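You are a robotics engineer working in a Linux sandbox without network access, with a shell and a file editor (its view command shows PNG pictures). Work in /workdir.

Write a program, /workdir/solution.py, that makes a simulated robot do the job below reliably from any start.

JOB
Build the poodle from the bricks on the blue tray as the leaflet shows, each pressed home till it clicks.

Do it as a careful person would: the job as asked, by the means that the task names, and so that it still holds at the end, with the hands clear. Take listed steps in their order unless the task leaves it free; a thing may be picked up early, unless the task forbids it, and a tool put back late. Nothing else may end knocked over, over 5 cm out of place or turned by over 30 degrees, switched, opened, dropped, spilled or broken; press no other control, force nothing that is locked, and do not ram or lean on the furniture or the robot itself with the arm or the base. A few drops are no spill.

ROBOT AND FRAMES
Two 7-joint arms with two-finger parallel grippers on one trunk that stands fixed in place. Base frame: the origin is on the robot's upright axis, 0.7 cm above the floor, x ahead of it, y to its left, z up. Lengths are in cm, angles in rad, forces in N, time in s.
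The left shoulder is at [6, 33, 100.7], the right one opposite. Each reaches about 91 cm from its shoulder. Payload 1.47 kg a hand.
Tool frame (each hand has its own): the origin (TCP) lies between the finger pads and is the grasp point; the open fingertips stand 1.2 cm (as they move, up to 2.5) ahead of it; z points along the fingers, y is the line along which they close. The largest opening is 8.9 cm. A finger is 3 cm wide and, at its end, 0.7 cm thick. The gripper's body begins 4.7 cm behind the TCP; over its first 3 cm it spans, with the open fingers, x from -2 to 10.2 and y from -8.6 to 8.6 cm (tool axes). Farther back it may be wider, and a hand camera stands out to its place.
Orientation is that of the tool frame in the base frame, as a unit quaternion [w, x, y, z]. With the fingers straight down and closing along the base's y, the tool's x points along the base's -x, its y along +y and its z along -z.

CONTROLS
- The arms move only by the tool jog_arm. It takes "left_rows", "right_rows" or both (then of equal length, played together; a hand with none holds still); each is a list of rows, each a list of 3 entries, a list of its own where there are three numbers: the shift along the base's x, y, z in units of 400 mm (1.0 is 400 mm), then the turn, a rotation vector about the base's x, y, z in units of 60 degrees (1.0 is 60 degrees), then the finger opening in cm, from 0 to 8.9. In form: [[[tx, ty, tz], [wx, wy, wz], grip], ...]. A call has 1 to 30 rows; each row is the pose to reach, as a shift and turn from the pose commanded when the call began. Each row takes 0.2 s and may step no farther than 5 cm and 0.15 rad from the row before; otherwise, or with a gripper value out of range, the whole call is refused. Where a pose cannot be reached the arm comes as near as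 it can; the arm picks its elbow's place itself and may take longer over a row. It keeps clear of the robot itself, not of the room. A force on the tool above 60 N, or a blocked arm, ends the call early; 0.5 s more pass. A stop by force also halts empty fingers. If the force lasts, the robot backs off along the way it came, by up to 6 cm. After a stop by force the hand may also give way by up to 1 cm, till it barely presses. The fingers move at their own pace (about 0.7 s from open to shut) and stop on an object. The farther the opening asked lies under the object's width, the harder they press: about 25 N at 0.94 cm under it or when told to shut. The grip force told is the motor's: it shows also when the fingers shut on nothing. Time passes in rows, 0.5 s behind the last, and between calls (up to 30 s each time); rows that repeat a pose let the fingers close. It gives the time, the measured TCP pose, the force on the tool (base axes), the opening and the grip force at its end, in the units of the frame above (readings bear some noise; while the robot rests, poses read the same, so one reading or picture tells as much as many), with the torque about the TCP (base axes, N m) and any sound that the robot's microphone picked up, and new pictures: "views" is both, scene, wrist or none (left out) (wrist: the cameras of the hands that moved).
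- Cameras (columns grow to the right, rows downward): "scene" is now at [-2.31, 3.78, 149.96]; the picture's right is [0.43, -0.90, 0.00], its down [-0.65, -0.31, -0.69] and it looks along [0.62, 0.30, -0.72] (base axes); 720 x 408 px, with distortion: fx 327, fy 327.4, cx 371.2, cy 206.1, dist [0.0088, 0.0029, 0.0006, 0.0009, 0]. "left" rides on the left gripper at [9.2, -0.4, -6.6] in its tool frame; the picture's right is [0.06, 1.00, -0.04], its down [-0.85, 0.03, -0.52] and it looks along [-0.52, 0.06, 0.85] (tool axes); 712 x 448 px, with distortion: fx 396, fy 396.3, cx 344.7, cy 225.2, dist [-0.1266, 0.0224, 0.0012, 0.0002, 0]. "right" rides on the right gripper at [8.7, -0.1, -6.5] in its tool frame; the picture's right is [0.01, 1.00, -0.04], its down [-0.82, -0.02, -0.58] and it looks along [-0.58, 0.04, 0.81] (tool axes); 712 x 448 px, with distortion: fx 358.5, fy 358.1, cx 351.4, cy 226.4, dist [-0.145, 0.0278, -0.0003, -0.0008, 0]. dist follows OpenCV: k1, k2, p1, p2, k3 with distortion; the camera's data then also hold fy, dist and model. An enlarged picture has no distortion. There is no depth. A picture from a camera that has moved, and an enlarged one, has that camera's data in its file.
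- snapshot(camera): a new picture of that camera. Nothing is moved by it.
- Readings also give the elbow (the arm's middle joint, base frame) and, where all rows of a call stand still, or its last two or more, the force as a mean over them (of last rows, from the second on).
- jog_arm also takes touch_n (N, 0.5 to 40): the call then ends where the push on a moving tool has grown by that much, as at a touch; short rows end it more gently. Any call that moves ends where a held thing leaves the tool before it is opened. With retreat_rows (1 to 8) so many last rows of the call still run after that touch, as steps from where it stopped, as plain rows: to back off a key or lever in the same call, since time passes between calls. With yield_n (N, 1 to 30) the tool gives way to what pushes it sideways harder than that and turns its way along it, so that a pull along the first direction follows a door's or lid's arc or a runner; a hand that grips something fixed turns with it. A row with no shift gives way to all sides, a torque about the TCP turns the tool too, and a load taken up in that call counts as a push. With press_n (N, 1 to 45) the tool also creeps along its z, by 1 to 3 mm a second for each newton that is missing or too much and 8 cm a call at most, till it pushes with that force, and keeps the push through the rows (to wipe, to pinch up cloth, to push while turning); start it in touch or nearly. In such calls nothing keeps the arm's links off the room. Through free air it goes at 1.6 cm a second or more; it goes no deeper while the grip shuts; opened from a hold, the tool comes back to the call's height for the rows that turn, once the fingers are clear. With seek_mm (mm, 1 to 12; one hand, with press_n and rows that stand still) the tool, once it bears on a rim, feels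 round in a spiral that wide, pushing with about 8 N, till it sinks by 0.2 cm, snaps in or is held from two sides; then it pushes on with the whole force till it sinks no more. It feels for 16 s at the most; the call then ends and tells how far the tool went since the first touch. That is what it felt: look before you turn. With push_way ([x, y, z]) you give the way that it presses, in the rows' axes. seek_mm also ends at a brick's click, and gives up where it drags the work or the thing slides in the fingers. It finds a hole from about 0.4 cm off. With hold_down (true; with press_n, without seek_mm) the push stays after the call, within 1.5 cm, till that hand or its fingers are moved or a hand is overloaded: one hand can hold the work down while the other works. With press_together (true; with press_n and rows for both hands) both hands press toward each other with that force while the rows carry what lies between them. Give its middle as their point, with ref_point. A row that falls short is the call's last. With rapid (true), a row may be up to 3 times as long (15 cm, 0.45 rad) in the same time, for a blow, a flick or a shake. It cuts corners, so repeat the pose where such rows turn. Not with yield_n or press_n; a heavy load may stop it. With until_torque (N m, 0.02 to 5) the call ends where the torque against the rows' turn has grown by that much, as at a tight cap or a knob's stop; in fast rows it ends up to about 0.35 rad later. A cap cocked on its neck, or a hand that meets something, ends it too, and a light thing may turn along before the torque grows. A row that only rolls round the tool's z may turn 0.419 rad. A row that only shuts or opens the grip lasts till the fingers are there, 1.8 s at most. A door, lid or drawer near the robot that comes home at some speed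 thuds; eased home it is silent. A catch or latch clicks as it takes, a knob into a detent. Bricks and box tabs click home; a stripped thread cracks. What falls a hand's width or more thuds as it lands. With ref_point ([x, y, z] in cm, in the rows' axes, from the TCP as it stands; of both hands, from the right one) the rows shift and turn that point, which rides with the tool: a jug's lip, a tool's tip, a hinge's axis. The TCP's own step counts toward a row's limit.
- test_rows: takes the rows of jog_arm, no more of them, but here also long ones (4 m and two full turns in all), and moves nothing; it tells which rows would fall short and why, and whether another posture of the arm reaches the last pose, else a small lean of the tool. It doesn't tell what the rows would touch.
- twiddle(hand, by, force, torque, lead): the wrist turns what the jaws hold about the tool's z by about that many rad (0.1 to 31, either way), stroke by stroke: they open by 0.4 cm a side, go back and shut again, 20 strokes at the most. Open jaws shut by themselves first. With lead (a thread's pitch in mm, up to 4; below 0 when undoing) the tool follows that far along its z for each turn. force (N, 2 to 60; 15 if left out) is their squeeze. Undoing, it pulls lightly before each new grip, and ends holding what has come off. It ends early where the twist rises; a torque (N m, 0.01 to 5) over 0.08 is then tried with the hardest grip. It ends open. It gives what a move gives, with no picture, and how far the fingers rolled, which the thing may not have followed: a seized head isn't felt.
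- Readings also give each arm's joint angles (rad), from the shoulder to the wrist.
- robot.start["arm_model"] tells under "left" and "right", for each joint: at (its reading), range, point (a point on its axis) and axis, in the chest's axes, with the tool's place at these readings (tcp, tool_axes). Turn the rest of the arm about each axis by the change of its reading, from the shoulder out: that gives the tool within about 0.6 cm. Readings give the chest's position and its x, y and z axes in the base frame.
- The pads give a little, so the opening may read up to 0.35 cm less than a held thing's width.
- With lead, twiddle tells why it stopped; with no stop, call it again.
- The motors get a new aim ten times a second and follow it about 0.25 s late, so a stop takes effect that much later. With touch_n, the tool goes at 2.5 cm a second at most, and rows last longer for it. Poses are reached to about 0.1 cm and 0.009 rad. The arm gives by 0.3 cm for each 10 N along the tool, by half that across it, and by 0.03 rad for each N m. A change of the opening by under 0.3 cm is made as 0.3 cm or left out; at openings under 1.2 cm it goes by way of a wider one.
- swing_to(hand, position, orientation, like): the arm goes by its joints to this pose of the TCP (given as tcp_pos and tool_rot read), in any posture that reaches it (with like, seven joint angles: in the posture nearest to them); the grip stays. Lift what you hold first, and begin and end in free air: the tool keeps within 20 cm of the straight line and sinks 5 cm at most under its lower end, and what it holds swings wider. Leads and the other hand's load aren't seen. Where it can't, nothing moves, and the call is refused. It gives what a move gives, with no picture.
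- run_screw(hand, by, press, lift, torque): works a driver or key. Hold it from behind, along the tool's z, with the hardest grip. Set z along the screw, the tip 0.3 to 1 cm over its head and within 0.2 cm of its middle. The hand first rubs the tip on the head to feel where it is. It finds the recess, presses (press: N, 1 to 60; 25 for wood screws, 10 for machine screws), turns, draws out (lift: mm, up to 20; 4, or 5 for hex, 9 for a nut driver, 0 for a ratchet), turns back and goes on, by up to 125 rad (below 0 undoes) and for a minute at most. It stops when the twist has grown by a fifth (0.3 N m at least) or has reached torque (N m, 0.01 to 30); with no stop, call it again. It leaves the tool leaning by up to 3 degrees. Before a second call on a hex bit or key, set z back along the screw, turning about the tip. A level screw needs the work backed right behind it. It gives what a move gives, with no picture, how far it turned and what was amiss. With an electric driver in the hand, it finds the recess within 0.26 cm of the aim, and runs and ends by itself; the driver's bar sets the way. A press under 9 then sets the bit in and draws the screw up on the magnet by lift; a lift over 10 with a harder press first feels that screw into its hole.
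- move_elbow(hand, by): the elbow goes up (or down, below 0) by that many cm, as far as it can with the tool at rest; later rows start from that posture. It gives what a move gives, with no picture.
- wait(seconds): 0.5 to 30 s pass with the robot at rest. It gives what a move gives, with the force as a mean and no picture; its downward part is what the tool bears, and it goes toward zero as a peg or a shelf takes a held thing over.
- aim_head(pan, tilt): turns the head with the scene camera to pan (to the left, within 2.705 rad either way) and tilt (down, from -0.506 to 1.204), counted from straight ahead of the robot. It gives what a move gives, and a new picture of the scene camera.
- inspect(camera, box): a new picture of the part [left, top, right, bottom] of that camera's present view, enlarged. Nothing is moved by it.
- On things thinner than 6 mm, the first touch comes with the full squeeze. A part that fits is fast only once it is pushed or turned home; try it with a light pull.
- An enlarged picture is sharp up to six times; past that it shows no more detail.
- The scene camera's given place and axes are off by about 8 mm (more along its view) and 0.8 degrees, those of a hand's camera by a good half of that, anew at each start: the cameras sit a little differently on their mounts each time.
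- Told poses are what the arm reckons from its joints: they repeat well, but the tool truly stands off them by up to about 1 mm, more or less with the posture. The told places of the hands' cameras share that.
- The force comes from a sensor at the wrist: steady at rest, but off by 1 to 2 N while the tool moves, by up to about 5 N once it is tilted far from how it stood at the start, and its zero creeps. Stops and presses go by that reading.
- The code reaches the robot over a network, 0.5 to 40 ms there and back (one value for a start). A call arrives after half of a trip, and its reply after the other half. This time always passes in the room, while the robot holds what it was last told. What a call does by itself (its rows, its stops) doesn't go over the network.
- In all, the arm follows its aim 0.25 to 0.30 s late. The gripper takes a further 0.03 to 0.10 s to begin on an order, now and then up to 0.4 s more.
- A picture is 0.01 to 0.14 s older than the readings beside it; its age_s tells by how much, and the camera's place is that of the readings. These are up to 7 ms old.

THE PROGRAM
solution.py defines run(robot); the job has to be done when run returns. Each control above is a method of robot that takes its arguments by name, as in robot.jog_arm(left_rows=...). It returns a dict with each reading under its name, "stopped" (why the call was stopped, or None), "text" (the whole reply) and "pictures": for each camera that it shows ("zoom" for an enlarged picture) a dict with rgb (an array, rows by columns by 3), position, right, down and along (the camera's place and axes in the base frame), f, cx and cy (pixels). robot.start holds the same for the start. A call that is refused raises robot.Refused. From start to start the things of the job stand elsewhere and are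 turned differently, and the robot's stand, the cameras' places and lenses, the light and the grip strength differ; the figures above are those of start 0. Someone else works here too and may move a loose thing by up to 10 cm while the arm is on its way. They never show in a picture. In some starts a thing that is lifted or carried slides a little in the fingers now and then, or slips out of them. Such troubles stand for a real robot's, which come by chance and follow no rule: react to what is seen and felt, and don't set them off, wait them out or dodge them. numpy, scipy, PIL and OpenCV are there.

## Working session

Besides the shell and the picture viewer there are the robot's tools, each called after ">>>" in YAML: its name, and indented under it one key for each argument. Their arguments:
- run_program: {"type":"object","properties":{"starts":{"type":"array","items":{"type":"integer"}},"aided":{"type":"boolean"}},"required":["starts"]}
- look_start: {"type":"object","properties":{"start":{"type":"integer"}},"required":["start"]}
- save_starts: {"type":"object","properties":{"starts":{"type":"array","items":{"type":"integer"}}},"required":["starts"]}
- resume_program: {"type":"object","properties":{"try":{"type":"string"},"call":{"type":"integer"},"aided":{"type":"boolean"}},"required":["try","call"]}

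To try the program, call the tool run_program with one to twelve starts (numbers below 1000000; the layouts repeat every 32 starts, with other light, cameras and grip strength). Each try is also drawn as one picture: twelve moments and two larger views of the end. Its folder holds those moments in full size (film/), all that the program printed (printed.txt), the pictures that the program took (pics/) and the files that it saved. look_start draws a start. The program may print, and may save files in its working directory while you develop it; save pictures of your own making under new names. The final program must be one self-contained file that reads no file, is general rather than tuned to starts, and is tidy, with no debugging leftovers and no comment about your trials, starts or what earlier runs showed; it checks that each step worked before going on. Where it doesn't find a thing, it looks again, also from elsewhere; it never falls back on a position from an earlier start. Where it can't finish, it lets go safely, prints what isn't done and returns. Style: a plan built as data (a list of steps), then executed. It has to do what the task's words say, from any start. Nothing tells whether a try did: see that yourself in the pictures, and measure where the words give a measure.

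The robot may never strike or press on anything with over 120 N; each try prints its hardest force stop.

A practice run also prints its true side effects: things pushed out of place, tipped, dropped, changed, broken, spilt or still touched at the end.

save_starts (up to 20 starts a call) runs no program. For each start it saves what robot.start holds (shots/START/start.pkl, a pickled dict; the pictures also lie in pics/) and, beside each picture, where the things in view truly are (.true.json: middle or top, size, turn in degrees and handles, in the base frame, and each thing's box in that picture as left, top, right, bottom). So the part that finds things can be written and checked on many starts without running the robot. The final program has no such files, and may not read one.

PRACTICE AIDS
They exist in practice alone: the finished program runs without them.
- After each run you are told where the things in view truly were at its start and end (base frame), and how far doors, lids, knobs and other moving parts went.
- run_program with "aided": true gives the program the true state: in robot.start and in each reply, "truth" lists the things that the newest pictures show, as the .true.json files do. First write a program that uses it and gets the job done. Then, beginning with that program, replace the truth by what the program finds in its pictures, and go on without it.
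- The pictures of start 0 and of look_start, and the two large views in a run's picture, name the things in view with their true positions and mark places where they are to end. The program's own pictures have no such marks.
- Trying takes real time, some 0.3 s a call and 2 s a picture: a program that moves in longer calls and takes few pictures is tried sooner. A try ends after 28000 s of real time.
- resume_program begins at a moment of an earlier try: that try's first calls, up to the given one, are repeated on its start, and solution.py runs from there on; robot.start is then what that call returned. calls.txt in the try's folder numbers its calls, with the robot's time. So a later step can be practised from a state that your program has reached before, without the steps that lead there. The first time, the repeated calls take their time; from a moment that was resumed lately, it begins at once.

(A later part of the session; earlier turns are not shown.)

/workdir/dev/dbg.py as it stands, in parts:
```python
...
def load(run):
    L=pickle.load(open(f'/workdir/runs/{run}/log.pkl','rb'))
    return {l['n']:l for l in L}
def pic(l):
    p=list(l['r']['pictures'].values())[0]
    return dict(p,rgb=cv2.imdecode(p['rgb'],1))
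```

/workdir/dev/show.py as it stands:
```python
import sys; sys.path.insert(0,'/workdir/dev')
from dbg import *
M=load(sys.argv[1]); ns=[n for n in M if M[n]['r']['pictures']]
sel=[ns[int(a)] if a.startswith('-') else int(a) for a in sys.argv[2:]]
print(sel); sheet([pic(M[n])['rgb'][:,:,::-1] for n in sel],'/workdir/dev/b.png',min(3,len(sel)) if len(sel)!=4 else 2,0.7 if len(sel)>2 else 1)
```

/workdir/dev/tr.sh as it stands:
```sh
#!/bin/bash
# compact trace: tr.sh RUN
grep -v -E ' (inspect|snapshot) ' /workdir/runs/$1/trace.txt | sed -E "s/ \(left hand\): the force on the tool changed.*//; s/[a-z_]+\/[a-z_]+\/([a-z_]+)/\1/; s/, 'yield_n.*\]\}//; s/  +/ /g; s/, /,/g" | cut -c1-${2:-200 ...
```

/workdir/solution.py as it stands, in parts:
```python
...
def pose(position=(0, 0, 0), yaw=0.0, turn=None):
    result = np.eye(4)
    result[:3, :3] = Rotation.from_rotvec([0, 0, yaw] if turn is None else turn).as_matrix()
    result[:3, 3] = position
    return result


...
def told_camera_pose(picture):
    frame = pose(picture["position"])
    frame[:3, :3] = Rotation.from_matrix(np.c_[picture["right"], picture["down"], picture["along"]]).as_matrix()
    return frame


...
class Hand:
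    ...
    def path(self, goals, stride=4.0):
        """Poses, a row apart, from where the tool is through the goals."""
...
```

```bash
cd /workdir && cat dev/stats.py | head -40; cat dev/dbg.py; cat > dev/stats2.py <<'E'
import re,glob,sys,ast,numpy as np
from collections import defaultdict
S=defaultdict(list);H=defaultdict(list)
for t in sorted(glob.glob('/workdir/runs/%s_*/trace.txt'%sys.argv[1])):
    part=None;last={};first=True
    for l in open(t):
        if '=====' in l: part=l.split('=====')[1].strip(); first=True
        v=[ast.literal_eval(x) for x in re.findall(r'\[[-0-9., e]+\]',l)] if '#' in l else []
        if '# seated' in l: last[part]=v[0]
        if '# held' in l and first: H[part].append(v[1]); first=False
    for p,v in last.items(): S[p].append(v)
np.set_printoptions(precision=3,suppress=True,linewidth=200)
for p in S: print('%-10s'%p,'seated',np.mean(S[p],0)[:3],np.std(S[p],0)[:3],'held-change',np.mean(H[p],0)[:3],np.std(H[p],0)[:3])
E
python3 dev/stats2.py 013
```

```text
import pickle,json,numpy as np
from collections import defaultdict
P=defaultdict(list)
for i in range(20):
    th={}
    for c in ['scene','left','right']:
        for t in json.load(open(f'shots/{i}/pics/000_{c}.true.json'))['things']:
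            th[(t['name'],tuple(t['centre']))]=t
    br=[t for t in th.values() if ('brick' in t['name'] or 'building' in t['name']) and 'leaflet' not in t['name']]
    c=np.array([t['centre'][:2] for t in br])
    dl=np.linalg.norm(c-[6,33],axis=1); dr=np.linalg.norm(c-[6,-33],axis=1)
    D=np.linalg.norm(c[:,None]-c[None],axis=2)+np.eye(len(c))*99
    s=pickle.load(open(f'shots/{i}/start.pkl','rb')); p=s['pictures']['left']
    from scipy.spatial.transform import Rotation as Rot
    q=s['left_tool_rot'];R=Rot.from_quat([*q[1:],q[0]]).as_matrix()
    print(i,'maxL',np.sort(dl)[-3:].round(0),'max best',np.minimum(dl,dr).max().round(1),'minL',dl.min().round(0),'minsep',D.min().round(1),'cam',(R.T@(p['position']-s['left_tcp_pos'])).round(1),(R.T@p['along']).round(2), set(tuple(t['size']) for t in br if 'six' in t['name']))
    b=[t for t in th.values() if 'base' in t['name']]
    if b:
        a=np.radians(b[0]['yaw']);M=np.array([[np.cos(a),np.sin(a)],[-np.sin(a),np.cos(a)]])
        for t in th.values():
            uv=M@(np.array(t['centre'][:2])-b[0]['centre'][:2])
            P[t['name']+('L' if uv[0]<0 and 'round' in t['name'] else '')].append(uv)
for k,v in P.items(): print(k,np.min(v,0).round(1),np.max(v,0).round(1))
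import cv2,numpy as np
def draw(S,view,pieces,frame,blockers=(),im=None,k=1):
    if im is None:
        im=np.clip(np.exp(view.log)-10,0,255).astype(np.uint8)[:,:,::-1].copy(); im=cv2.resize(im,None,fx=k,fy=k)
    e=S.visible_edges(view,pieces,frame,blockers)
    if len(e)==0: return im
    px,n,sh,cl,sc=S.match_edges(view,e,frame,0.04)
    for p,s,c in zip(px,sh,cl):
        ok=abs(s)<max(1,0.02*sc) and c>0.1
        cv2.circle(im,tuple(np.round(((p+.5)*k-.5)*16).astype(int)),16,(0,255,255) if ok else (0,0,255),-1,cv2.LINE_AA,4)
    return im
def sheet(ims,path,cols=3,f=1):
    ims=[cv2.resize(i,None,fx=f,fy=f,interpolation=cv2.INTER_AREA) for i in ims]
    h=min(i.shape[0] for i in ims); w=min(i.shape[1] for i in ims); ims=[i[:h,:w] for i in ims]
    while len(ims)%cols: ims.append(ims[0]*0)
    cv2.imwrite(path,np.vstack([np.hstack(ims[i:i+cols]) for i in range(0,len(ims),cols)]))
import pickle
def load(run):
    L=pickle.load(open(f'/workdir/runs/{run}/log.pkl','rb'))
    return {l['n']:l for l in L}
def pic(l):
    p=list(l['r']['pictures'].values())[0]
    return dict(p,rgb=cv2.imdecode(p['rgb'],1))
hind paw   seated [ 0.01   0.006 -0.008] [0.01  0.007 0.014] held-change [0.055 0.004 0.037] [0.053 0.017 0.06 ]
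front paw  seated [ 0.014  0.004 -0.019] [0.01  0.005 0.012] held-change [0.049 0.006 0.037] [0.049 0.018 0.036]
hind leg   seated [ 0.015  0.004 -0.004] [0.009 0.005 0.022] held-change [0.026 0.005 0.018] [0.026 0.022 0.019]
front leg  seated [ 0.024  0.005 -0.014] [0.009 0.005 0.013] held-change [0.06  0.005 0.022] [0.051 0.019 0.037]
body       seated [0.    0.004 0.   ] [0.005 0.01  0.015] held-change [0.002 0.    0.01 ] [0.037 0.019 0.024]
tail       seated [-0.001  0.006  0.002] [0.008 0.007 0.008] held-change [0.041 0.004 0.028] [0.032 0.026 0.028]
chest      seated [ 0.005  0.004 -0.   ] [0.009 0.007 0.017] held-change [0.021 0.015 0.015] [0.048 0.03  0.033]
collar     seated [-0.029 -0.005  0.036] [0.018 0.005 0.025] held-change [ 0.054 -0.     0.019] [0.05  0.018 0.049]
head       seated [-0.01   0.002  0.03 ] [0.014 0.008 0.027] held-change [0.007 0.006 0.01 ] [0.038 0.015 0.022]
topknot    seated [-0.005  0.005 -0.014] [0.012 0.013 0.017] held-change [0.031 0.004 0.029] [0.047 0.015 0.041]
nose       seated [ 0.01  -0.037 -0.051] [0.011 0.01  0.009] held-change [ 0.    -0.06   0.011] [0.    0.09  0.008]
```

```bash
cd /workdir && dev/tr.sh 013_start4 170 | awk '/===== nose/,0' | tail -42; python3 - <<'E'
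import pickle,glob
for f in sorted(glob.glob('/workdir/runs/013_*/log.pkl')):
    L=pickle.load(open(f,'rb'))
    print(f.split('/')[-2],[(e['n'],e['name'],e['r'].get('heard')) for e in L if e['name']!='jog_arm' and (e['r'].get('heard') or 'heard' in e['r']['text'])], set(str(e['r'].get('heard')) for e in L))
print([ (e['name'],list(e['r'].keys())) for e in L if e['name']=='inspect'][0])
E
```

```text
252 333.0 pick_up d=[-0.02,-0.0,0.18] g=4.1 p [49.78,48.1,93.22] F [-0.2,-0.8,-0.1] w 4.09 
253 333.9 pick_up d=[0.0,0.0,0.0] g=0.0 p [49.78,48.11,93.23] F [0.0,-0.7,0.1] w 3.17 
254 334.7 glide d=[-0.03,0.04,2.6] g=0.0 p [49.66,48.15,95.78] F [0.2,-0.6,-0.3] w 3.17 
255 338.7 glide d=[3.29,-24.82,12.52] g=0.0 p [52.99,23.3,108.32] F [-0.3,-0.6,-0.1] w 3.17 
 # held [0.21,0.0,-2.7,0.4,0.3,90.1] change [-0.0,-0.18,0.01,0.5,0.0,-0.1] 0.667
 # model [53.16,27.54,90.58,0.2,-0.1,-91.5] change [-0.0,0.01,0.03,0.0,-0.1,0.0] 0.921
258 342.6 glide {'touch_n': 4} d=[0.02,0.24,-3.47] g=0.0 p [53.04,23.55,104.85] F [0.1,-0.7,-0.1] w 3.17 
 # held [0.21,0.0,-2.7,0.4,0.4,90.2] change [0.0,-0.0,0.0,-0.0,0.1,0.0] 1.0
260 345.5 press_home {'touch_n': 3} d=[-0.0,0.21,-1.0] g=0.0 p [53.07,23.79,104.48] F [0.0,-0.7,-0.4] w 3.17 ["stopped in row 11
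 # touch [0.051,0.025,0.327]
261 347.2 push_down {'press_n': 6.8 d=[-0.07,0.01,0.0] g=0.0 p [52.97,23.84,104.09] F [0.1,-1.7,5.4] w 3.17 ['heard: click']
 # pressed [-0.049,0.075,-0.063] True
262 348.8 push_down {'press_n': 2 d=[0.03,-0.01,0.0] g=0.0 p [52.97,23.84,104.09] F [0.2,-1.1,2.6] w 3.17 
263 349.8 let_go d=[0.0,0.0,0.0] g=4.1 p [52.97,23.84,104.08] F [-0.1,-0.7,-0.2] w 4.12 
264 350.7 let_go d=[0.0,0.0,5.0] g=4.1 p [52.97,23.77,109.0] F [0.0,-0.9,-0.1] w 4.12 
 # model [53.16,27.81,90.65,0.5,0.3,-91.6] change [-0.26,-0.0,0.07,-0.1,0.5,-0.2] 0.433
 # TROUBLE the model is not where it was
267 352.4 let_go d=[0.0,0.0,0.0] g=5.0 p [52.96,23.79,109.06] F [0.1,-0.7,-0.1] w 5.04 
268 353.4 let_go d=[0.0,0.0,5.0] g=5.0 p [53.02,23.74,114.07] F [0.3,-0.7,-0.1] w 5.0 
269 356.7 glide d=[-4.94,3.87,9.5] g=8.9 p [48.03,27.67,123.55] F [0.3,-0.8,0.0] w 8.87 
 # model [53.27,27.84,90.57,0.2,-0.1,-91.6] change [-0.3,0.1,-0.01,-0.0,-0.0,-0.2] 0.866
 # ===== nose
272 361.6 glide d=[5.05,-3.83,-13.11] g=8.9 p [53.14,23.82,110.43] F [0.0,-0.8,0.2] w 8.87 
 # model [53.18,27.79,90.56,0.2,-0.1,-91.7] change [0.04,-0.09,-0.01,0.0,-0.0,-0.1] 0.927
 # seated [0.01,-0.03,-0.03,0.0,-0.0,0.1] 1.0 0.048
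274 364.2 glide d=[0.18,8.76,-6.71] g=0.0 p [53.3,32.61,103.72] F [-0.3,-0.9,-0.1] w 0.0 
275 366.8 tamp {'touch_n': 3} d=[-0.0,-0.0,-2.5] g=0.0 p [53.34,32.54,101.77] F [0.0,-0.6,0.4] w 0.0 ["stopped in row 10
276 368.5 push_down {'press_n': 32 d=[-0.32,0.0,0.0] g=0.0 p [53.26,32.54,101.74] F [-0.4,-1.9,33.0] w 0.0 
 # tamped [-0.026,-0.045,0.004] set()
277 370.1 push_down {'press_n': 2 d=[0.31,-0.0,0.0] g=0.0 p [53.34,32.4,101.78] F [0.1,0.1,2.6] w 0.0 
278 370.8 tamp d=[0.0,0.0,1.0] g=0.0 p [53.31,32.43,102.7] F [0.0,-0.8,0.0] w 0.0 
279 372.1 tamp d=[-0.02,0.02,2.96] g=6.0 p [53.33,32.43,105.6] F [0.1,-1.0,0.0] w 5.99 
 # model [53.15,27.67,90.56,0.2,-0.0,-91.7] change [0.12,-0.03,0.01,-0.1,0.0,0.0] 0.899
281 375.1 glide d=[-0.25,-6.38,2.55] g=0.0 p [53.09,26.0,108.13] F [0.1,-0.7,0.0] w 0.0 
282 377.6 tamp {'touch_n': 3} d=[-0.01,0.01,-2.48] g=0.0 p [53.09,26.09,106.27] F [0.1,-0.7,0.7] w 0.0 ["stopped in row 10
283 379.4 push_down {'press_n': 32 d=[-0.31,0.05,0.0] g=0.0 p [53.03,26.08,106.22] F [-1.6,-2.8,32.1] w 0.0 
 # tamped [-0.035,0.03,0.003] set()
284 380.9 push_down {'press_n': 2 d=[0.3,-0.04,0.0] g=0.0 p [53.24,25.97,106.26] F [-0.9,-1.0,2.8] w 0.0 
285 381.7 tamp d=[0.0,0.0,1.0] g=0.0 p [53.19,25.95,107.15] F [-0.1,-0.7,-0.1] w 0.0 
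286 383.0 tamp d=[-0.02,-0.01,2.95] g=6.0 p [53.15,25.96,110.12] F [0.1,-0.9,-0.1] w 5.99 
 # model [53.22,27.51,90.57,0.2,-0.1,-91.8] change [0.16,0.07,0.0,0.1,-0.0,-0.2] 0.908
288 387.8 glide d=[-5.07,1.69,13.41] g=8.9 p [48.1,27.63,123.46] F [0.1,-0.9,0.0] w 8.87 
013_start0 [] {'None', 'click'}
013_start12 [] {'None', 'click'}
013_start13 [] {'None', 'click'}
013_start19 [] {'None', 'click, click', 'pop', 'click'}
013_start2 [] {'None', 'pop', 'click, pop', 'click'}
013_start3 [] {'None', 'click'}
013_start4 [] {'None', 'click'}
013_start9 [] {'None', 'click'}
('inspect', ['stopped', 'text', '4.02 times; it has an f, cx and cy of its own', 'pictures'])
```

```bash
cd /workdir && cat > dev/stats3.py <<'E'
import re,glob,sys,ast,numpy as np
rows=[]
for t in sorted(sum([glob.glob('/workdir/runs/%s_*/trace.txt'%a) for a in sys.argv[1:]],[])):
    L=open(t).read().split('\n'); part=None
    for i,l in enumerate(L):
        if '=====' in l: part=l.split('=====')[1].strip()
        if '# touch' in l:
            d=ast.literal_eval(l.split('touch')[1].strip())
            P=lambda s:(np.array(ast.literal_eval(re.search(r' p (\[[^\]]*\])',s).group(1))),np.array(ast.literal_eval(re.search(r' F (\[[^\]]*\])',s).group(1))))
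            p0,f0=P(L[i-1]); home=p0-d; seq=[]
            for m in L[i+1:i+7]:
                if 'push_down' in m or 'press_n' in m:
                    p,f=P(m); seq.append('%2.0fN:%5.2f%s'%(f[2],p[2]-home[2],'*' if 'click' in m else ' '))
                elif 'pressed' not in m: break
            rows.append((d[2],'%-12s %-9s d %5.2f %5.2f h %.2f F%.1f | %s'%(t.split('/')[-2],part,*d,f0[2],' '.join(seq)), '*' in seq[0]))
print(len(rows),'first-push clicks: touch heights',np.round(sorted(r[0] for r in rows if r[2]),2).tolist())
for r in sorted(rows):
    if not r[2]: print(r[1])
E
python3 dev/stats3.py 013
```

```text
100 first-push clicks: touch heights [0.2, 0.25, 0.28, 0.28, 0.28, 0.29, 0.3, 0.3, 0.3, 0.3, 0.3, 0.3, 0.3, 0.31, 0.31, 0.31, 0.31, 0.31, 0.31, 0.31, 0.32, 0.32, 0.32, 0.32, 0.32, 0.32, 0.32, 0.32, 0.32, 0.33, 0.33, 0.33, 0.33, 0.34, 0.34, 0.35, 0.35, 0.36, 0.36, 0.37, 0.38, 0.38, 0.39, 0.4, 0.42, 0.42, 0.43, 0.44, 0.49]
013_start2   nose      d  0.01  0.01 h 0.22 F0.4 |  6N:-0.05  11N:-0.10*  3N:-0.09 
013_start0   nose      d  0.02  0.07 h 0.24 F0.1 |  6N: 0.07  11N:-0.07*  3N:-0.06 
013_start12  nose      d  0.02  0.04 h 0.28 F-0.4 |  6N: 0.23  11N: 0.00   2N:-0.01*
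013_start9   topknot   d  0.01 -0.03 h 0.29 F0.3 | 13N:-0.05  21N:-0.07*  3N:-0.04 
013_start2   topknot   d  0.04  0.01 h 0.30 F0.2 | 13N:-0.02  21N:-0.03*  3N:-0.04 
013_start2   tail      d  0.02  0.01 h 0.30 F0.5 | 13N: 0.24  21N:-0.04*  3N:-0.03 
013_start2   front paw d  0.01  0.00 h 0.31 F0.3 | 13N:-0.01  21N:-0.03*  3N:-0.03 
013_start2   head      d  0.02 -0.03 h 0.31 F0.2 | 15N: 0.23  22N:-0.02*  3N:-0.02 
013_start2   chest     d  0.06  0.02 h 0.31 F0.2 | 20N: 0.25  31N: 0.00*  3N: 0.00 
013_start0   topknot   d  0.02  0.03 h 0.32 F0.3 | 14N: 0.22  22N:-0.06*  2N:-0.02 
013_start0   head      d  0.02 -0.06 h 0.32 F0.1 | 14N: 0.25  22N:-0.00   3N:-0.00 
013_start2   hind leg  d  0.06 -0.04 h 0.32 F0.6 | 14N: 0.24  21N:-0.01   3N: 0.00*
013_start12  front paw d  0.03  0.01 h 0.33 F0.2 | 13N: 0.06  22N:-0.00*  3N:-0.01 
013_start9   hind leg  d -0.04  0.02 h 0.35 F0.2 | 14N: 0.26  22N: 0.02*  3N:-0.00 
013_start12  hind leg  d  0.07  0.03 h 0.35 F0.2 | 13N: 0.25  22N: 0.00*  3N: 0.00 
013_start0   hind leg  d  0.01  0.03 h 0.36 F0.4 | 14N: 0.26  20N:-0.01*  2N:-0.01 
013_start9   hind paw  d -0.00  0.03 h 0.36 F0.2 | 13N: 0.09  20N:-0.01*  4N:-0.01 
013_start12  hind paw  d  0.01 -0.03 h 0.36 F0.6 | 15N: 0.30  20N: 0.04*  2N: 0.04 
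013_start2   body      d  0.04  0.02 h 0.36 F0.3 | 24N: 0.03  41N:-0.03*  2N: 0.01 
013_start9   nose      d -0.02 -0.01 h 0.36 F0.5 |  5N: 0.08  10N: 0.06*  3N: 0.06 
013_start4   collar    d  0.04 -0.04 h 0.36 F0.7 | 14N: 0.04  20N:-0.24*  3N:-0.23 
013_start4   head      d  0.05 -0.04 h 0.36 F0.5 | 14N: 0.06  20N:-0.13*  3N:-0.12 
013_start12  topknot   d -0.02  0.04 h 0.37 F0.0 | 13N: 0.28  22N:-0.01*  4N:-0.01 
013_start4   hind leg  d  0.04 -0.03 h 0.37 F0.4 | 14N: 0.03  20N:-0.12*  2N:-0.12 
013_start3   collar    d  0.01 -0.01 h 0.38 F0.3 | 14N: 0.33  21N: 0.32   3N: 0.33 
013_start12  front leg d  0.04 -0.03 h 0.38 F0.1 | 12N: 0.05  21N: 0.04*  2N: 0.06 
013_start12  tail      d  0.00 -0.01 h 0.39 F0.0 | 13N: 0.31  20N: 0.02*  2N: 0.01 
013_start0   body      d -0.01  0.01 h 0.40 F0.2 | 27N: 0.30  42N:-0.00*  3N:-0.00 
013_start3   topknot   d -0.00  0.07 h 0.40 F0.3 | 14N: 0.16  20N: 0.11   3N: 0.13 
013_start13  topknot   d  0.00  0.04 h 0.40 F1.1 |  8N: 0.08  21N:-0.11*  3N:-0.11 
013_start2   collar    d  0.03 -0.01 h 0.40 F0.3 | 12N: 0.03  20N:-0.02*  3N:-0.01 
013_start12  collar    d  0.03  0.06 h 0.40 F0.5 | 13N: 0.37  21N: 0.36   2N: 0.36 
013_start13  collar    d  0.01  0.05 h 0.40 F0.6 | 13N: 0.37  20N: 0.07   3N: 0.08 
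013_start12  body      d  0.02 -0.03 h 0.41 F0.4 | 25N: 0.10  38N:-0.33*  3N:-0.32 
013_start3   collar    d  0.04 -0.02 h 0.41 F0.4 | 14N: 0.39  19N: 0.36   1N: 0.29 
013_start19  head      d  0.01  0.02 h 0.41 F0.0 | 13N: 0.41  19N:-0.04*  2N:-0.03 
013_start13  chest     d  0.06  0.01 h 0.42 F0.7 | 20N: 0.38  31N:-0.07   2N:-0.12 
013_start9   body      d -0.00 -0.03 h 0.42 F0.3 | 25N: 0.11  41N:-0.34*  2N:-0.35 
013_start13  head      d  0.01  0.01 h 0.43 F1.2 | 14N: 0.43  21N: 0.42   1N: 0.43 
013_start13  collar    d  0.03 -0.01 h 0.43 F1.0 | 13N: 0.42  20N: 0.40   1N: 0.40 
013_start13  hind leg  d  0.01  0.00 h 0.43 F0.6 | 13N: 0.38  20N: 0.36   3N: 0.24 
013_start3   hind leg  d  0.02  0.02 h 0.43 F0.2 | 14N: 0.42  20N: 0.40   3N: 0.41 
013_start13  collar    d  0.02 -0.01 h 0.44 F0.8 | 14N: 0.40  20N: 0.21   3N: 0.22 
013_start4   body      d  0.02  0.02 h 0.44 F0.6 | 22N:-0.35  16N:-3.02*  2N:-3.00 
013_start4   front leg d  0.05  0.03 h 0.45 F0.6 | 14N: 0.41  20N: 0.30   3N: 0.30 
013_start3   chest     d  0.00 -0.01 h 0.45 F0.6 | 19N: 0.40  30N: 0.07   2N:-0.00 
013_start13  collar    d  0.01 -0.01 h 0.46 F0.9 | 14N: 0.45  18N: 0.17  30N: 0.14   1N: 0.05 
013_start3   body      d  0.02  0.03 h 0.46 F0.4 | 27N: 0.34  22N:-2.25   2N:-2.30 
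013_start13  collar    d  0.05 -0.03 h 0.46 F0.8 | 14N: 0.44  21N: 0.39   3N: 0.29 
013_start4   front leg d -0.01  0.01 h 0.47 F0.5 | 13N: 0.43  19N: 0.29   2N: 0.29 
013_start3   hind leg  d  0.03  0.04 h 0.50 F0.0 | 13N: 0.44  20N: 0.43   1N: 0.39 
```

```bash
cd /workdir
for r in runs/013_*; do echo $r $(awk '/===== nose/,0' $r/trace.txt | grep -E '# (grasp|above|held)' | sed -E 's/cost.*//; s/change.*\]//; s/, /,/g' | tr -s ' ' | tr '\n' ' '); done; python3 dev/show.py 013_start4 250 256 259 265
```

```text
runs/013_start0 # grasp [0.0,0.0,-2.56,0.0,0.0,90.0] # above [0.05,-0.05,-0.01,0.1,-0.0,0.2] 0.923 # held [0.03,-0.0,-2.65,-0.1,-0.3,89.6] 0.711 # held [0.03,-0.0,-2.65,-0.0,-0.4,89.6] 1.0
runs/013_start12 # grasp [0.0,0.0,-2.56,0.0,0.0,90.0] # above [0.02,-0.06,-0.06,0.1,0.0,-0.3] 0.954 # held [0.12,0.0,-2.64,0.6,0.9,89.8] 0.978 # held [0.12,0.0,-2.64,0.5,0.9,89.8] 1.0
runs/013_start13 # grasp [0.0,0.0,-2.56,0.0,0.0,90.0] # above [-0.03,-0.08,0.0,-0.0,0.0,-0.1] 0.908 # held [0.16,0.0,-2.69,-0.2,-0.6,90.0] 0.844 # held [0.16,0.0,-2.69,-0.2,-0.7,90.0] 1.0
runs/013_start19 # grasp [0.0,0.0,-2.56,0.0,0.0,90.0] # above [-0.03,-0.08,-0.05,0.1,-0.0,-0.3] 0.938 # held [0.13,0.0,-2.67,1.0,0.5,89.9] 0.644 # held [0.13,0.0,-2.67,1.1,0.5,89.8] 1.0
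runs/013_start2 # grasp [0.0,0.0,-2.56,0.0,0.0,90.0] # above [0.01,-0.01,0.02,-0.1,-0.0,0.1] 0.938 # held [0.01,0.0,-2.63,-0.1,-0.1,90.3] 0.711 # held [0.02,0.0,-2.63,-0.1,-0.1,90.3] 1.0
runs/013_start3 # grasp [0.0,0.0,-2.56,0.0,0.0,90.0] # above [0.04,-0.06,-0.03,0.2,0.0,0.1] 0.923 # held [0.08,0.0,-2.63,0.3,-0.4,90.3] 0.756 # held [0.08,0.0,-2.63,0.3,-0.5,90.3] 1.0
runs/013_start4 # grasp [0.0,0.0,-2.56,0.0,0.0,90.0] # above [0.01,-0.06,0.03,0.0,0.0,0.2] 0.723 # held [0.21,0.0,-2.7,0.4,0.3,90.1] 0.667 # held [0.21,0.0,-2.7,0.4,0.4,90.2] 1.0
runs/013_start9 # grasp [0.0,0.0,-2.56,0.0,0.0,90.0] # above [-0.0,-0.06,-0.02,0.1,0.0,-0.1] 0.954 # held [-0.05,-0.0,-2.69,1.0,0.7,89.8] 0.956 # held [-0.05,-0.0,-2.69,1.0,0.7,89.8] 1.0
[250, 256, 259, 265]
```

View /workdir/dev/b.png

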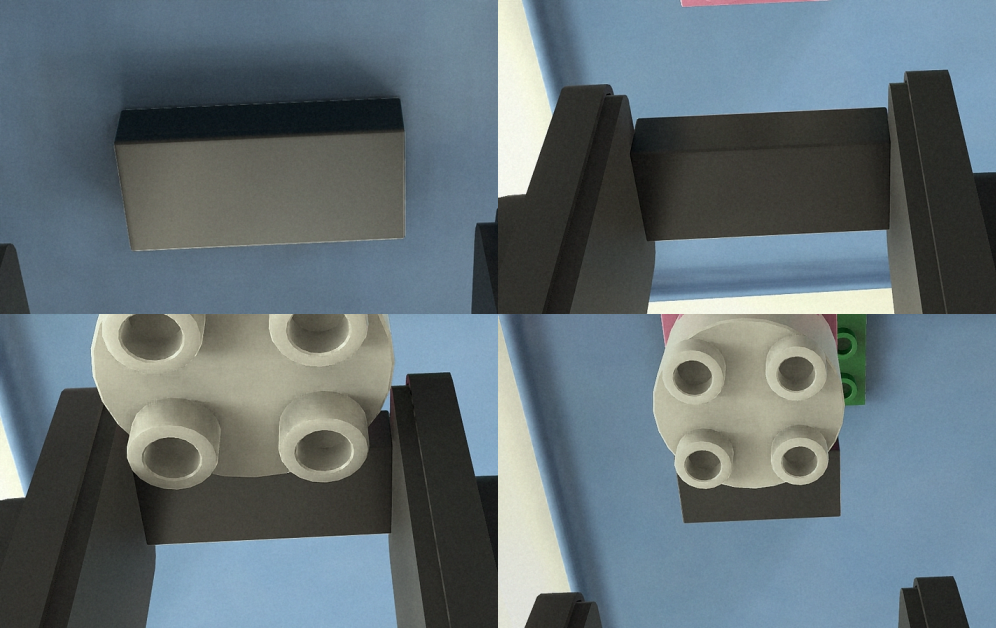

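```bash
cd /workdir && dev/tr.sh 013_start4 150 | awk '/===== front leg/,/===== tail/' | grep -E '# (held|touch|pressed|lifted|model|seated)|press_n' ; echo; dev/tr.sh 013_start3 150 | awk '/===== hind leg/,/===== front leg/' | grep -E '# (held|touch|pressed|lifted|model|seated)|press_n'; grep -h '# calib' runs/013_start{3,4,13}/trace.txt
```

```text
 # held [0.1,0.02,-3.23,-0.2,-0.4,0.3] change [0.09,0.02,0.08,0.2,-0.6,0.6] 0.734
 # model [53.48,27.44,90.58,0.0,-0.1,-91.5] change [0.0,0.01,0.01,-0.2,-0.1,-0.0] 0.935
 # held [0.1,0.02,-3.23,-0.2,-0.4,0.2] change [0.0,0.0,0.0,0.0,-0.0,-0.1] 0.777
 # touch [0.053,0.03,0.448]
100 128.2 push_down {'press_n': 13.6 d=[-0.13,0.02,0.0] g=0.0 p [53.46,25.99,96.78] F [-1.4,-0.1,13.5] w 3.17 
101 130.0 push_down {'press_n': 20.8 d=[-0.07,0.01,0.0] g=0.0 p [53.44,25.99,96.67] F [-0.7,-1.2,19.9] w 3.17 
 # pressed [0.033,0.06,0.298] False
102 131.6 push_down {'press_n': 2 d=[0.18,-0.03,0.0] g=0.0 p [53.4,25.96,96.67] F [-0.2,-0.3,2.8] w 3.17 
 # lifted False [53.42,27.41,90.58,0.0,-0.1,-91.5] 0.959
 # held [0.11,0.02,-3.08,-0.4,-0.7,0.2] change [0.01,-0.0,0.15,-0.2,-0.4,-0.0] 0.716
 # model [53.41,27.42,90.58,-0.0,-0.1,-91.5] change [0.02,-0.07,-0.0,-0.0,-0.0,-0.1] 0.949
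 # held [0.12,0.02,-3.08,-0.5,-0.7,0.2] change [0.01,-0.0,-0.0,-0.1,0.0,-0.1] 0.787
 # touch [-0.015,0.015,0.465]
111 142.1 push_down {'press_n': 13.6 d=[-0.13,0.02,0.0] g=0.0 p [53.32,25.95,96.65] F [1.4,0.0,13.3] w 3.17 
112 143.9 push_down {'press_n': 20.8 d=[-0.07,0.01,0.0] g=0.0 p [53.31,25.94,96.51] F [0.0,-0.3,18.7] w 3.17 
 # pressed [-0.015,0.035,0.285] False
113 145.4 push_down {'press_n': 2 d=[0.17,-0.02,0.0] g=0.0 p [53.29,25.93,96.51] F [-0.1,0.1,2.5] w 3.17 
 # lifted False [53.37,27.41,90.57,0.0,-0.1,-91.5] 0.931
 # held [0.13,0.01,-2.93,-0.8,-1.4,0.2] change [0.01,-0.0,0.15,-0.3,-0.7,0.1] 0.736
 # model [53.38,27.37,90.59,-0.0,-0.1,-91.5] change [0.05,-0.03,0.01,0.0,-0.0,0.0] 0.943
 # held [0.13,0.01,-2.93,-0.8,-1.5,0.2] change [0.0,-0.0,-0.0,-0.0,-0.0,-0.1] 0.775
 # touch [0.001,-0.001,0.416]
122 155.8 push_down {'press_n': 13.6 d=[-0.13,0.02,0.0] g=0.0 p [53.31,25.82,96.12] F [-0.1,-1.8,12.9] w 3.17 ['heard: click']
 # pressed [0.031,-0.011,0.036] True
123 157.4 push_down {'press_n': 2 d=[0.11,-0.02,0.0] g=0.0 p [53.26,25.84,96.12] F [0.7,-0.2,2.4] w 3.17 
 # model [53.3,27.45,90.6,0.1,-0.1,-91.8] change [-0.08,-0.08,0.01,0.1,0.1,-0.3] 0.887
 # seated [0.03,0.01,-0.01,0.2,0.0,-0.1] 0.957 0.035
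 # held [-0.02,0.02,-3.21,-0.1,-0.2,0.0] change [0.01,0.02,0.06,-0.2,-0.1,0.0] 0.889
 # model [53.31,27.44,90.6,-0.0,-0.1,-91.8] change [0.01,0.01,-0.0,-0.1,-0.1,0.0] 0.917
 # held [-0.01,0.01,-3.22,-0.1,-0.2,0.0] change [0.01,-0.0,-0.0,-0.0,-0.0,-0.0] 0.92
 # touch [0.017,0.021,0.44]
140 176.8 push_down {'press_n': 27.2 d=[-0.27,0.02,0.0] g=0.0 p [53.31,29.07,97.94] F [1.0,-2.2,22.4] w 3.17 
141 178.5 push_down {'press_n': 41.6 d=[-0.19,0.02,0.0] g=0.0 p [53.17,29.04,95.27] F [1.1,0.1,16.1] w 3.11 ['heard: click']
 # pressed [-0.163,0.011,-3.02] True
142 180.1 push_down {'press_n': 2 d=[0.14,-0.01,0.0] g=0.0 p [53.01,28.95,95.29] F [0.8,0.3,2.4] w 3.11 
 # model [53.04,27.36,90.54,0.3,-0.1,-91.4] change [0.09,-0.27,-0.06,0.2,0.2,0.4] 0.907
 # seated [0.0,-0.01,0.03,-0.1,-0.3,-0.2] 0.939 0.059

 # held [0.07,0.03,-3.27,0.1,-0.2,0.1] change [0.02,0.03,0.02,0.1,-0.2,-0.1] 0.818
 # model [48.05,17.31,90.77,-0.2,-0.3,-102.1] change [0.0,0.0,-0.01,0.0,-0.4,0.1] 0.954
 # held [0.08,0.03,-3.27,0.0,-0.2,0.1] change [0.0,-0.0,-0.0,-0.0,-0.0,0.0] 0.797
 # touch [0.029,0.04,0.498]
80 107.3 push_down {'press_n': 13.6 d=[-0.13,0.03,0.0] g=0.0 p [49.15,22.13,97.02] F [-0.8,0.4,13.0] w 3.15 
81 109.0 push_down {'press_n': 20.8 d=[-0.08,0.02,0.0] g=0.0 p [49.13,22.15,97.01] F [-0.4,-1.0,19.8] w 3.15 
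 # pressed [0.089,0.05,0.428] False
82 110.6 push_down {'press_n': 2 d=[0.17,-0.04,0.0] g=0.0 p [48.85,22.12,96.97] F [-0.2,0.1,1.4] w 3.15 
 # lifted False [47.9,17.43,90.78,0.1,-0.0,-102.2] 0.862
 # held [0.08,0.02,-3.27,-0.0,-0.3,0.0] change [0.0,-0.0,0.0,-0.1,-0.1,-0.1] 0.797
 # model [47.91,17.42,90.77,0.1,-0.1,-102.1] change [-0.08,-0.16,-0.0,0.0,0.3,-0.0] 0.946
 # held [0.07,0.03,-3.27,0.0,-0.2,0.0] change [-0.01,0.0,0.0,0.1,0.0,-0.0] 0.797
 # touch [0.016,0.02,0.434]
91 120.3 push_down {'press_n': 13.6 d=[-0.13,0.03,0.0] g=0.0 p [48.99,22.2,97.02] F [-1.7,1.0,13.6] w 3.15 
92 122.0 push_down {'press_n': 20.8 d=[-0.07,0.02,0.0] g=0.0 p [49.0,22.21,97.0] F [-0.4,-0.6,20.2] w 3.15 
 # pressed [0.106,0.03,0.404] False
93 123.5 push_down {'press_n': 2 d=[0.18,-0.04,0.0] g=0.0 p [48.86,22.22,97.01] F [-0.6,-0.2,2.7] w 3.15 
 # lifted False [47.8,17.4,90.77,0.0,-0.0,-102.0] 0.871
 # held [0.08,0.03,-3.25,-0.0,-0.7,-0.0] change [0.01,-0.0,0.01,-0.1,-0.4,-0.1] 0.813
 # model [47.78,17.41,90.78,0.1,-0.0,-102.0] change [0.04,-0.12,0.01,-0.0,0.0,0.2] 0.946
 # held [0.08,0.03,-3.25,-0.0,-0.7,-0.0] change [-0.0,0.0,-0.0,0.0,-0.0,-0.0] 0.791
 # touch [0.026,-0.03,0.424]
102 133.2 push_down {'press_n': 13.6 d=[-0.13,0.03,0.0] g=0.0 p [48.78,22.13,96.63] F [-1.8,-1.1,13.8] w 3.15 ['heard: click']
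 # pressed [0.026,-0.02,0.034] True
103 134.7 push_down {'press_n': 2 d=[0.11,-0.03,0.0] g=0.0 p [48.72,22.16,96.62] F [0.9,-0.4,2.7] w 3.15 
 # model [47.76,17.51,90.81,0.1,-0.1,-101.9] change [-0.1,-0.04,0.03,0.0,-0.0,0.1] 0.901
 # seated [0.03,0.0,-0.02,-0.0,0.2,-0.0] 0.952 0.043
   # calib [0.39, 0.069, -0.373, -0.006, 0.003, 0.0, 48.115, 17.159, -1.781] 90.782 1.043
   # calib [0.158, 0.103, 0.629, 0.003, -0.005, -0.002, 53.412, 27.247, -1.595] 90.602 1.885
   # calib [0.168, 0.584, 0.386, 0.006, 0.005, 0.002, 41.494, 28.972, -1.48] 90.922 1.168
```

```bash
cd /workdir && python3 - <<'E'
import re,glob,ast,numpy as np
np.set_printoptions(precision=2,suppress=True,linewidth=200)
for t in sorted(glob.glob('/workdir/runs/013_*/trace.txt')):
    H=[];first=False;Z=[];A=[]
    for l in open(t):
        if '# grasp' in l: first=True
        v=[ast.literal_eval(x) for x in re.findall(r'\[[-0-9., e]+\]',l)] if '#' in l else []
        if '# above' in l: a=v[0]
        if '# held' in l and first: H.append(v[1]+v[0]); A.append(a); first=False
    H=np.array(H)[:-1]
    print(t.split('/')[-2],'\n dx',H[:,0],'\n dz',H[:,2],'\n  y',H[:,7].mean().round(3),'tilt',H[:,9:11].mean(0))
E
```

```text
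013_start0 
 dx [ 0.02 -0.02 -0.02  0.03 -0.01  0.01 -0.    0.05 -0.01  0.  ] 
 dz [-0.03  0.03 -0.01 -0.01 -0.   -0.02  0.02  0.04 -0.   -0.02] 
  y -0.021 tilt [-0.03 -0.09]
013_start12 
 dx [ 0.05 -0.01  0.05  0.04 -0.03  0.01  0.    0.07  0.04  0.05] 
 dz [ 0.1   0.03  0.03  0.03  0.02  0.03  0.02  0.11  0.01 -0.  ] 
  y 0.023 tilt [-0.21  0.99]
013_start13 
 dx [ 0.13  0.09  0.04  0.18  0.08  0.06  0.02  0.12  0.12  0.07 -0.01] 
 dz [ 0.1   0.05  0.04  0.04  0.    0.04  0.   -0.01 -0.07  0.02  0.08] 
  y -0.017 tilt [-0.15 -0.26]
013_start19 
 dx [-0.01  0.1   0.03  0.03 -0.04  0.11  0.13  0.    0.    0.1 ] 
 dz [0.01 0.06 0.04 0.07 0.01 0.07 0.09 0.02 0.04 0.11] 
  y -0.005 tilt [-0.06  0.73]
013_start2 
 dx [ 0.02  0.05  0.04  0.03 -0.02  0.05 -0.01 -0.03 -0.04  0.07] 
 dz [ 0.01 -0.01 -0.01 -0.03 -0.03 -0.01  0.02 -0.01 -0.03 -0.  ] 
  y 0.014 tilt [ 0.11 -0.12]
013_start3 
 dx [ 0.08  0.12  0.02  0.07  0.04  0.05  0.06  0.09 -0.05  0.07] 
 dz [-0.05  0.09  0.02  0.    0.    0.02 -0.01 -0.01 -0.01  0.03] 
  y 0.027 tilt [-0.03 -0.08]
013_start4 
 dx [ 0.14  0.05 -0.01  0.09  0.01  0.02 -0.03  0.01  0.02  0.02] 
 dz [0.12 0.07 0.02 0.08 0.06 0.04 0.01 0.07 0.04 0.02] 
  y 0.025 tilt [-0.01 -0.37]
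013_start9 
 dx [ 0.01  0.01  0.06  0.01 -0.01  0.02 -0.    0.06  0.03 -0.05] 
 dz [ 0.04 -0.02  0.01  0.    0.02  0.05 -0.03  0.03  0.01  0.01] 
  y -0.002 tilt [ 0.14 -0.05]
```

```bash
cd /workdir && cat dev/t10.py; cat > dev/heldset.py <<'E'
"""Collects held-piece pictures with the height at which the piece then seated."""
import re,glob,ast,sys,pickle,numpy as np
sys.path[:0]=['/workdir','/workdir/dev']
import solution as S
from dbg import *
def T6(v): return S.pose(v[:3],turn=np.radians(v[3:]))
out=[]
for t in sorted(sum([glob.glob('/workdir/runs/%s_*/trace.txt'%a) for a in sys.argv[1:]],[])):
    run=t.split('/')[-2]; M=load(run); L=open(t).read().split('\n'); cur=None;n=0
    def tool(r):
        w,x,y,z=r['left_tool_rot']; return S.pose(r['left_tcp_pos'],turn=S.Rotation.from_quat([x,y,z,w]).as_rotvec())
    first=[k for k in M if M[k]['name']=='snapshot'][0]
    mount=np.linalg.inv(tool(M[0]['r']))@S.told_camera_pose(pic(M[first]))
    for l in L:
        if re.match(r'\d',l):
            n=int(l.split()[0])
            if 'left_gripper_width' in M[n]['r']: w=M[n]['r']['left_gripper_width']; z=M[n]['r']['left_tcp_pos'][2]
        v=[ast.literal_eval(x) for x in re.findall(r'\[[-0-9., e]+\]',l)] if '#' in l else []
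        if '# calib' in l: corr=S.pose(v[0][:3],turn=v[0][3:6]); floor=float(l.split()[-2])
        if '=====' in l: step=[s for s in S.PLAN if s.part==l.split('=====')[1].strip()][0]
        if '# grasp' in l: cur=dict(run=run,part=step.part,corr=corr,mount=mount,floor=floor,pushes=0,touches=0)
        if cur is None: continue
        if '# held' in l and 'pic' not in cur: cur.update(pic=pic(M[n]),w=w,held=np.linalg.inv(S.FINGERS_DOWN)@T6(v[0]),change=np.array(v[1]))
        elif '# held' in l and 'pic2' not in cur: cur['pic2']=pic(M[n])
        if '# model' in l and 'model' not in cur: cur.update(model=T6(v[0]),mpic=pic(M[n]))
        if '# touch' in l: cur['touch']=v[0]; home=z-v[0][2]; cur['touches']+=1
        if 'press_n' in l and 'ease_off' not in l: cur['pushes']+=1
        if 'ease_off' in l:
            cur['h']=z-home; out.append(cur); cur=None
pickle.dump(out,open('/workdir/dev/held.pkl','wb'))
ok=[c for c in out if c['pushes']==1 and abs(c['h'])<.2 and c['part'] not in('nose','body','chest')]
X=np.array([[c['change'][2],c['change'][0],c['model'][2,3]-c['floor'],1] for c in ok]); h=np.array([c['h'] for c in ok])
b=np.linalg.lstsq(X,h,rcond=None)[0]; print(len(out),len(ok),h.mean(),h.std(),b,(h-X@b).std(),X.std(0))
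E
python3 dev/heldset.py 013
```

```text
# replays all 'scan' pictures of the given runs through find_loose_pieces; lists tints and differences from the trace
import sys,re; sys.path.insert(0,'/workdir/dev'); sys.path.insert(0,'/workdir')
from dbg import *
from solution import *
import solution
from collections import defaultdict
np.set_printoptions(suppress=True,linewidth=150,precision=2)
def frame(r):
    w,x,y,z=r['left_tool_rot']; return pose(r['left_tcp_pos'],turn=Rotation.from_quat([x,y,z,w]).as_rotvec())
def P6(v): return pose(v[:3],turn=np.radians(v[3:]))
T=defaultdict(list); SUP=defaultdict(list)
for run in sys.argv[1:]:
    M=load(run); st=M[0]['r']; mount=inverse(frame(st))@told_camera_pose(st['pictures']['left'])
    for line in open(f'/workdir/runs/{run}/trace.txt'):
        if line[0].isdigit(): n=int(line.split()[0]); continue
        v=re.findall(r'\[[^\]]*\]',line)
        if '# calib' in line: c=eval(v[0]); corr=pose(c[:3],turn=c[3:6])
        if '# tray [' in line: tray=Solid(P6(eval(v[0])),np.array(eval(v[1])),-50,50)
        if '# scan' in line and 'look_closely' in M[n]['who']:
            old=eval(line.split('scan')[1]); view=View(pic(M[n]),corr); tool=view.told@inverse(mount)
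            p=apply(tool,(0,0,14)); area=pose((*p[:2],tray.frame[2,3]))
            f=find_loose_pieces(view,tray,area,np.array([9,9]),finger_solids(tool,6))
            if len(f)<len(old) or not old: print(run,n,old,[q.kind.name for q in f])
            flat,valid,xy=view.flatten(area,(8,8),.1); tc=np.median(flat[valid&(tray.distance(apply(area,at_height(xy,0)))<0)],0)
            for q in f:
                SUP[q.kind.colour].append(measure(view,q,ON_TRAY,finger_solids(tool,6)).support)
                if not q.kind.smooth:
                    xy,s,c=find_studs(view,q.frame@pose((0,0,q.kind.top)),q.kind.half+.3,.45); T[q.kind.colour]+=list(np.c_[tint_of(c-tc),s])
for k,v in T.items(): print(k,len(v),np.percentile(v,[0,2,50,98,100],axis=0).T.tolist().__repr__()[:0],*np.percentile(v,[0,2,50,98,100],axis=0).T)
for k,v in SUP.items(): print(k,np.percentile(v,[0,5,50]))
89 33 0.0006969696969708717 0.02961110034335922 [-0.01622147  0.06922827 -0.70829606  0.00299634] 0.023723643249507938 [0.04100886 0.04935581 0.02497749 0.        ]
```

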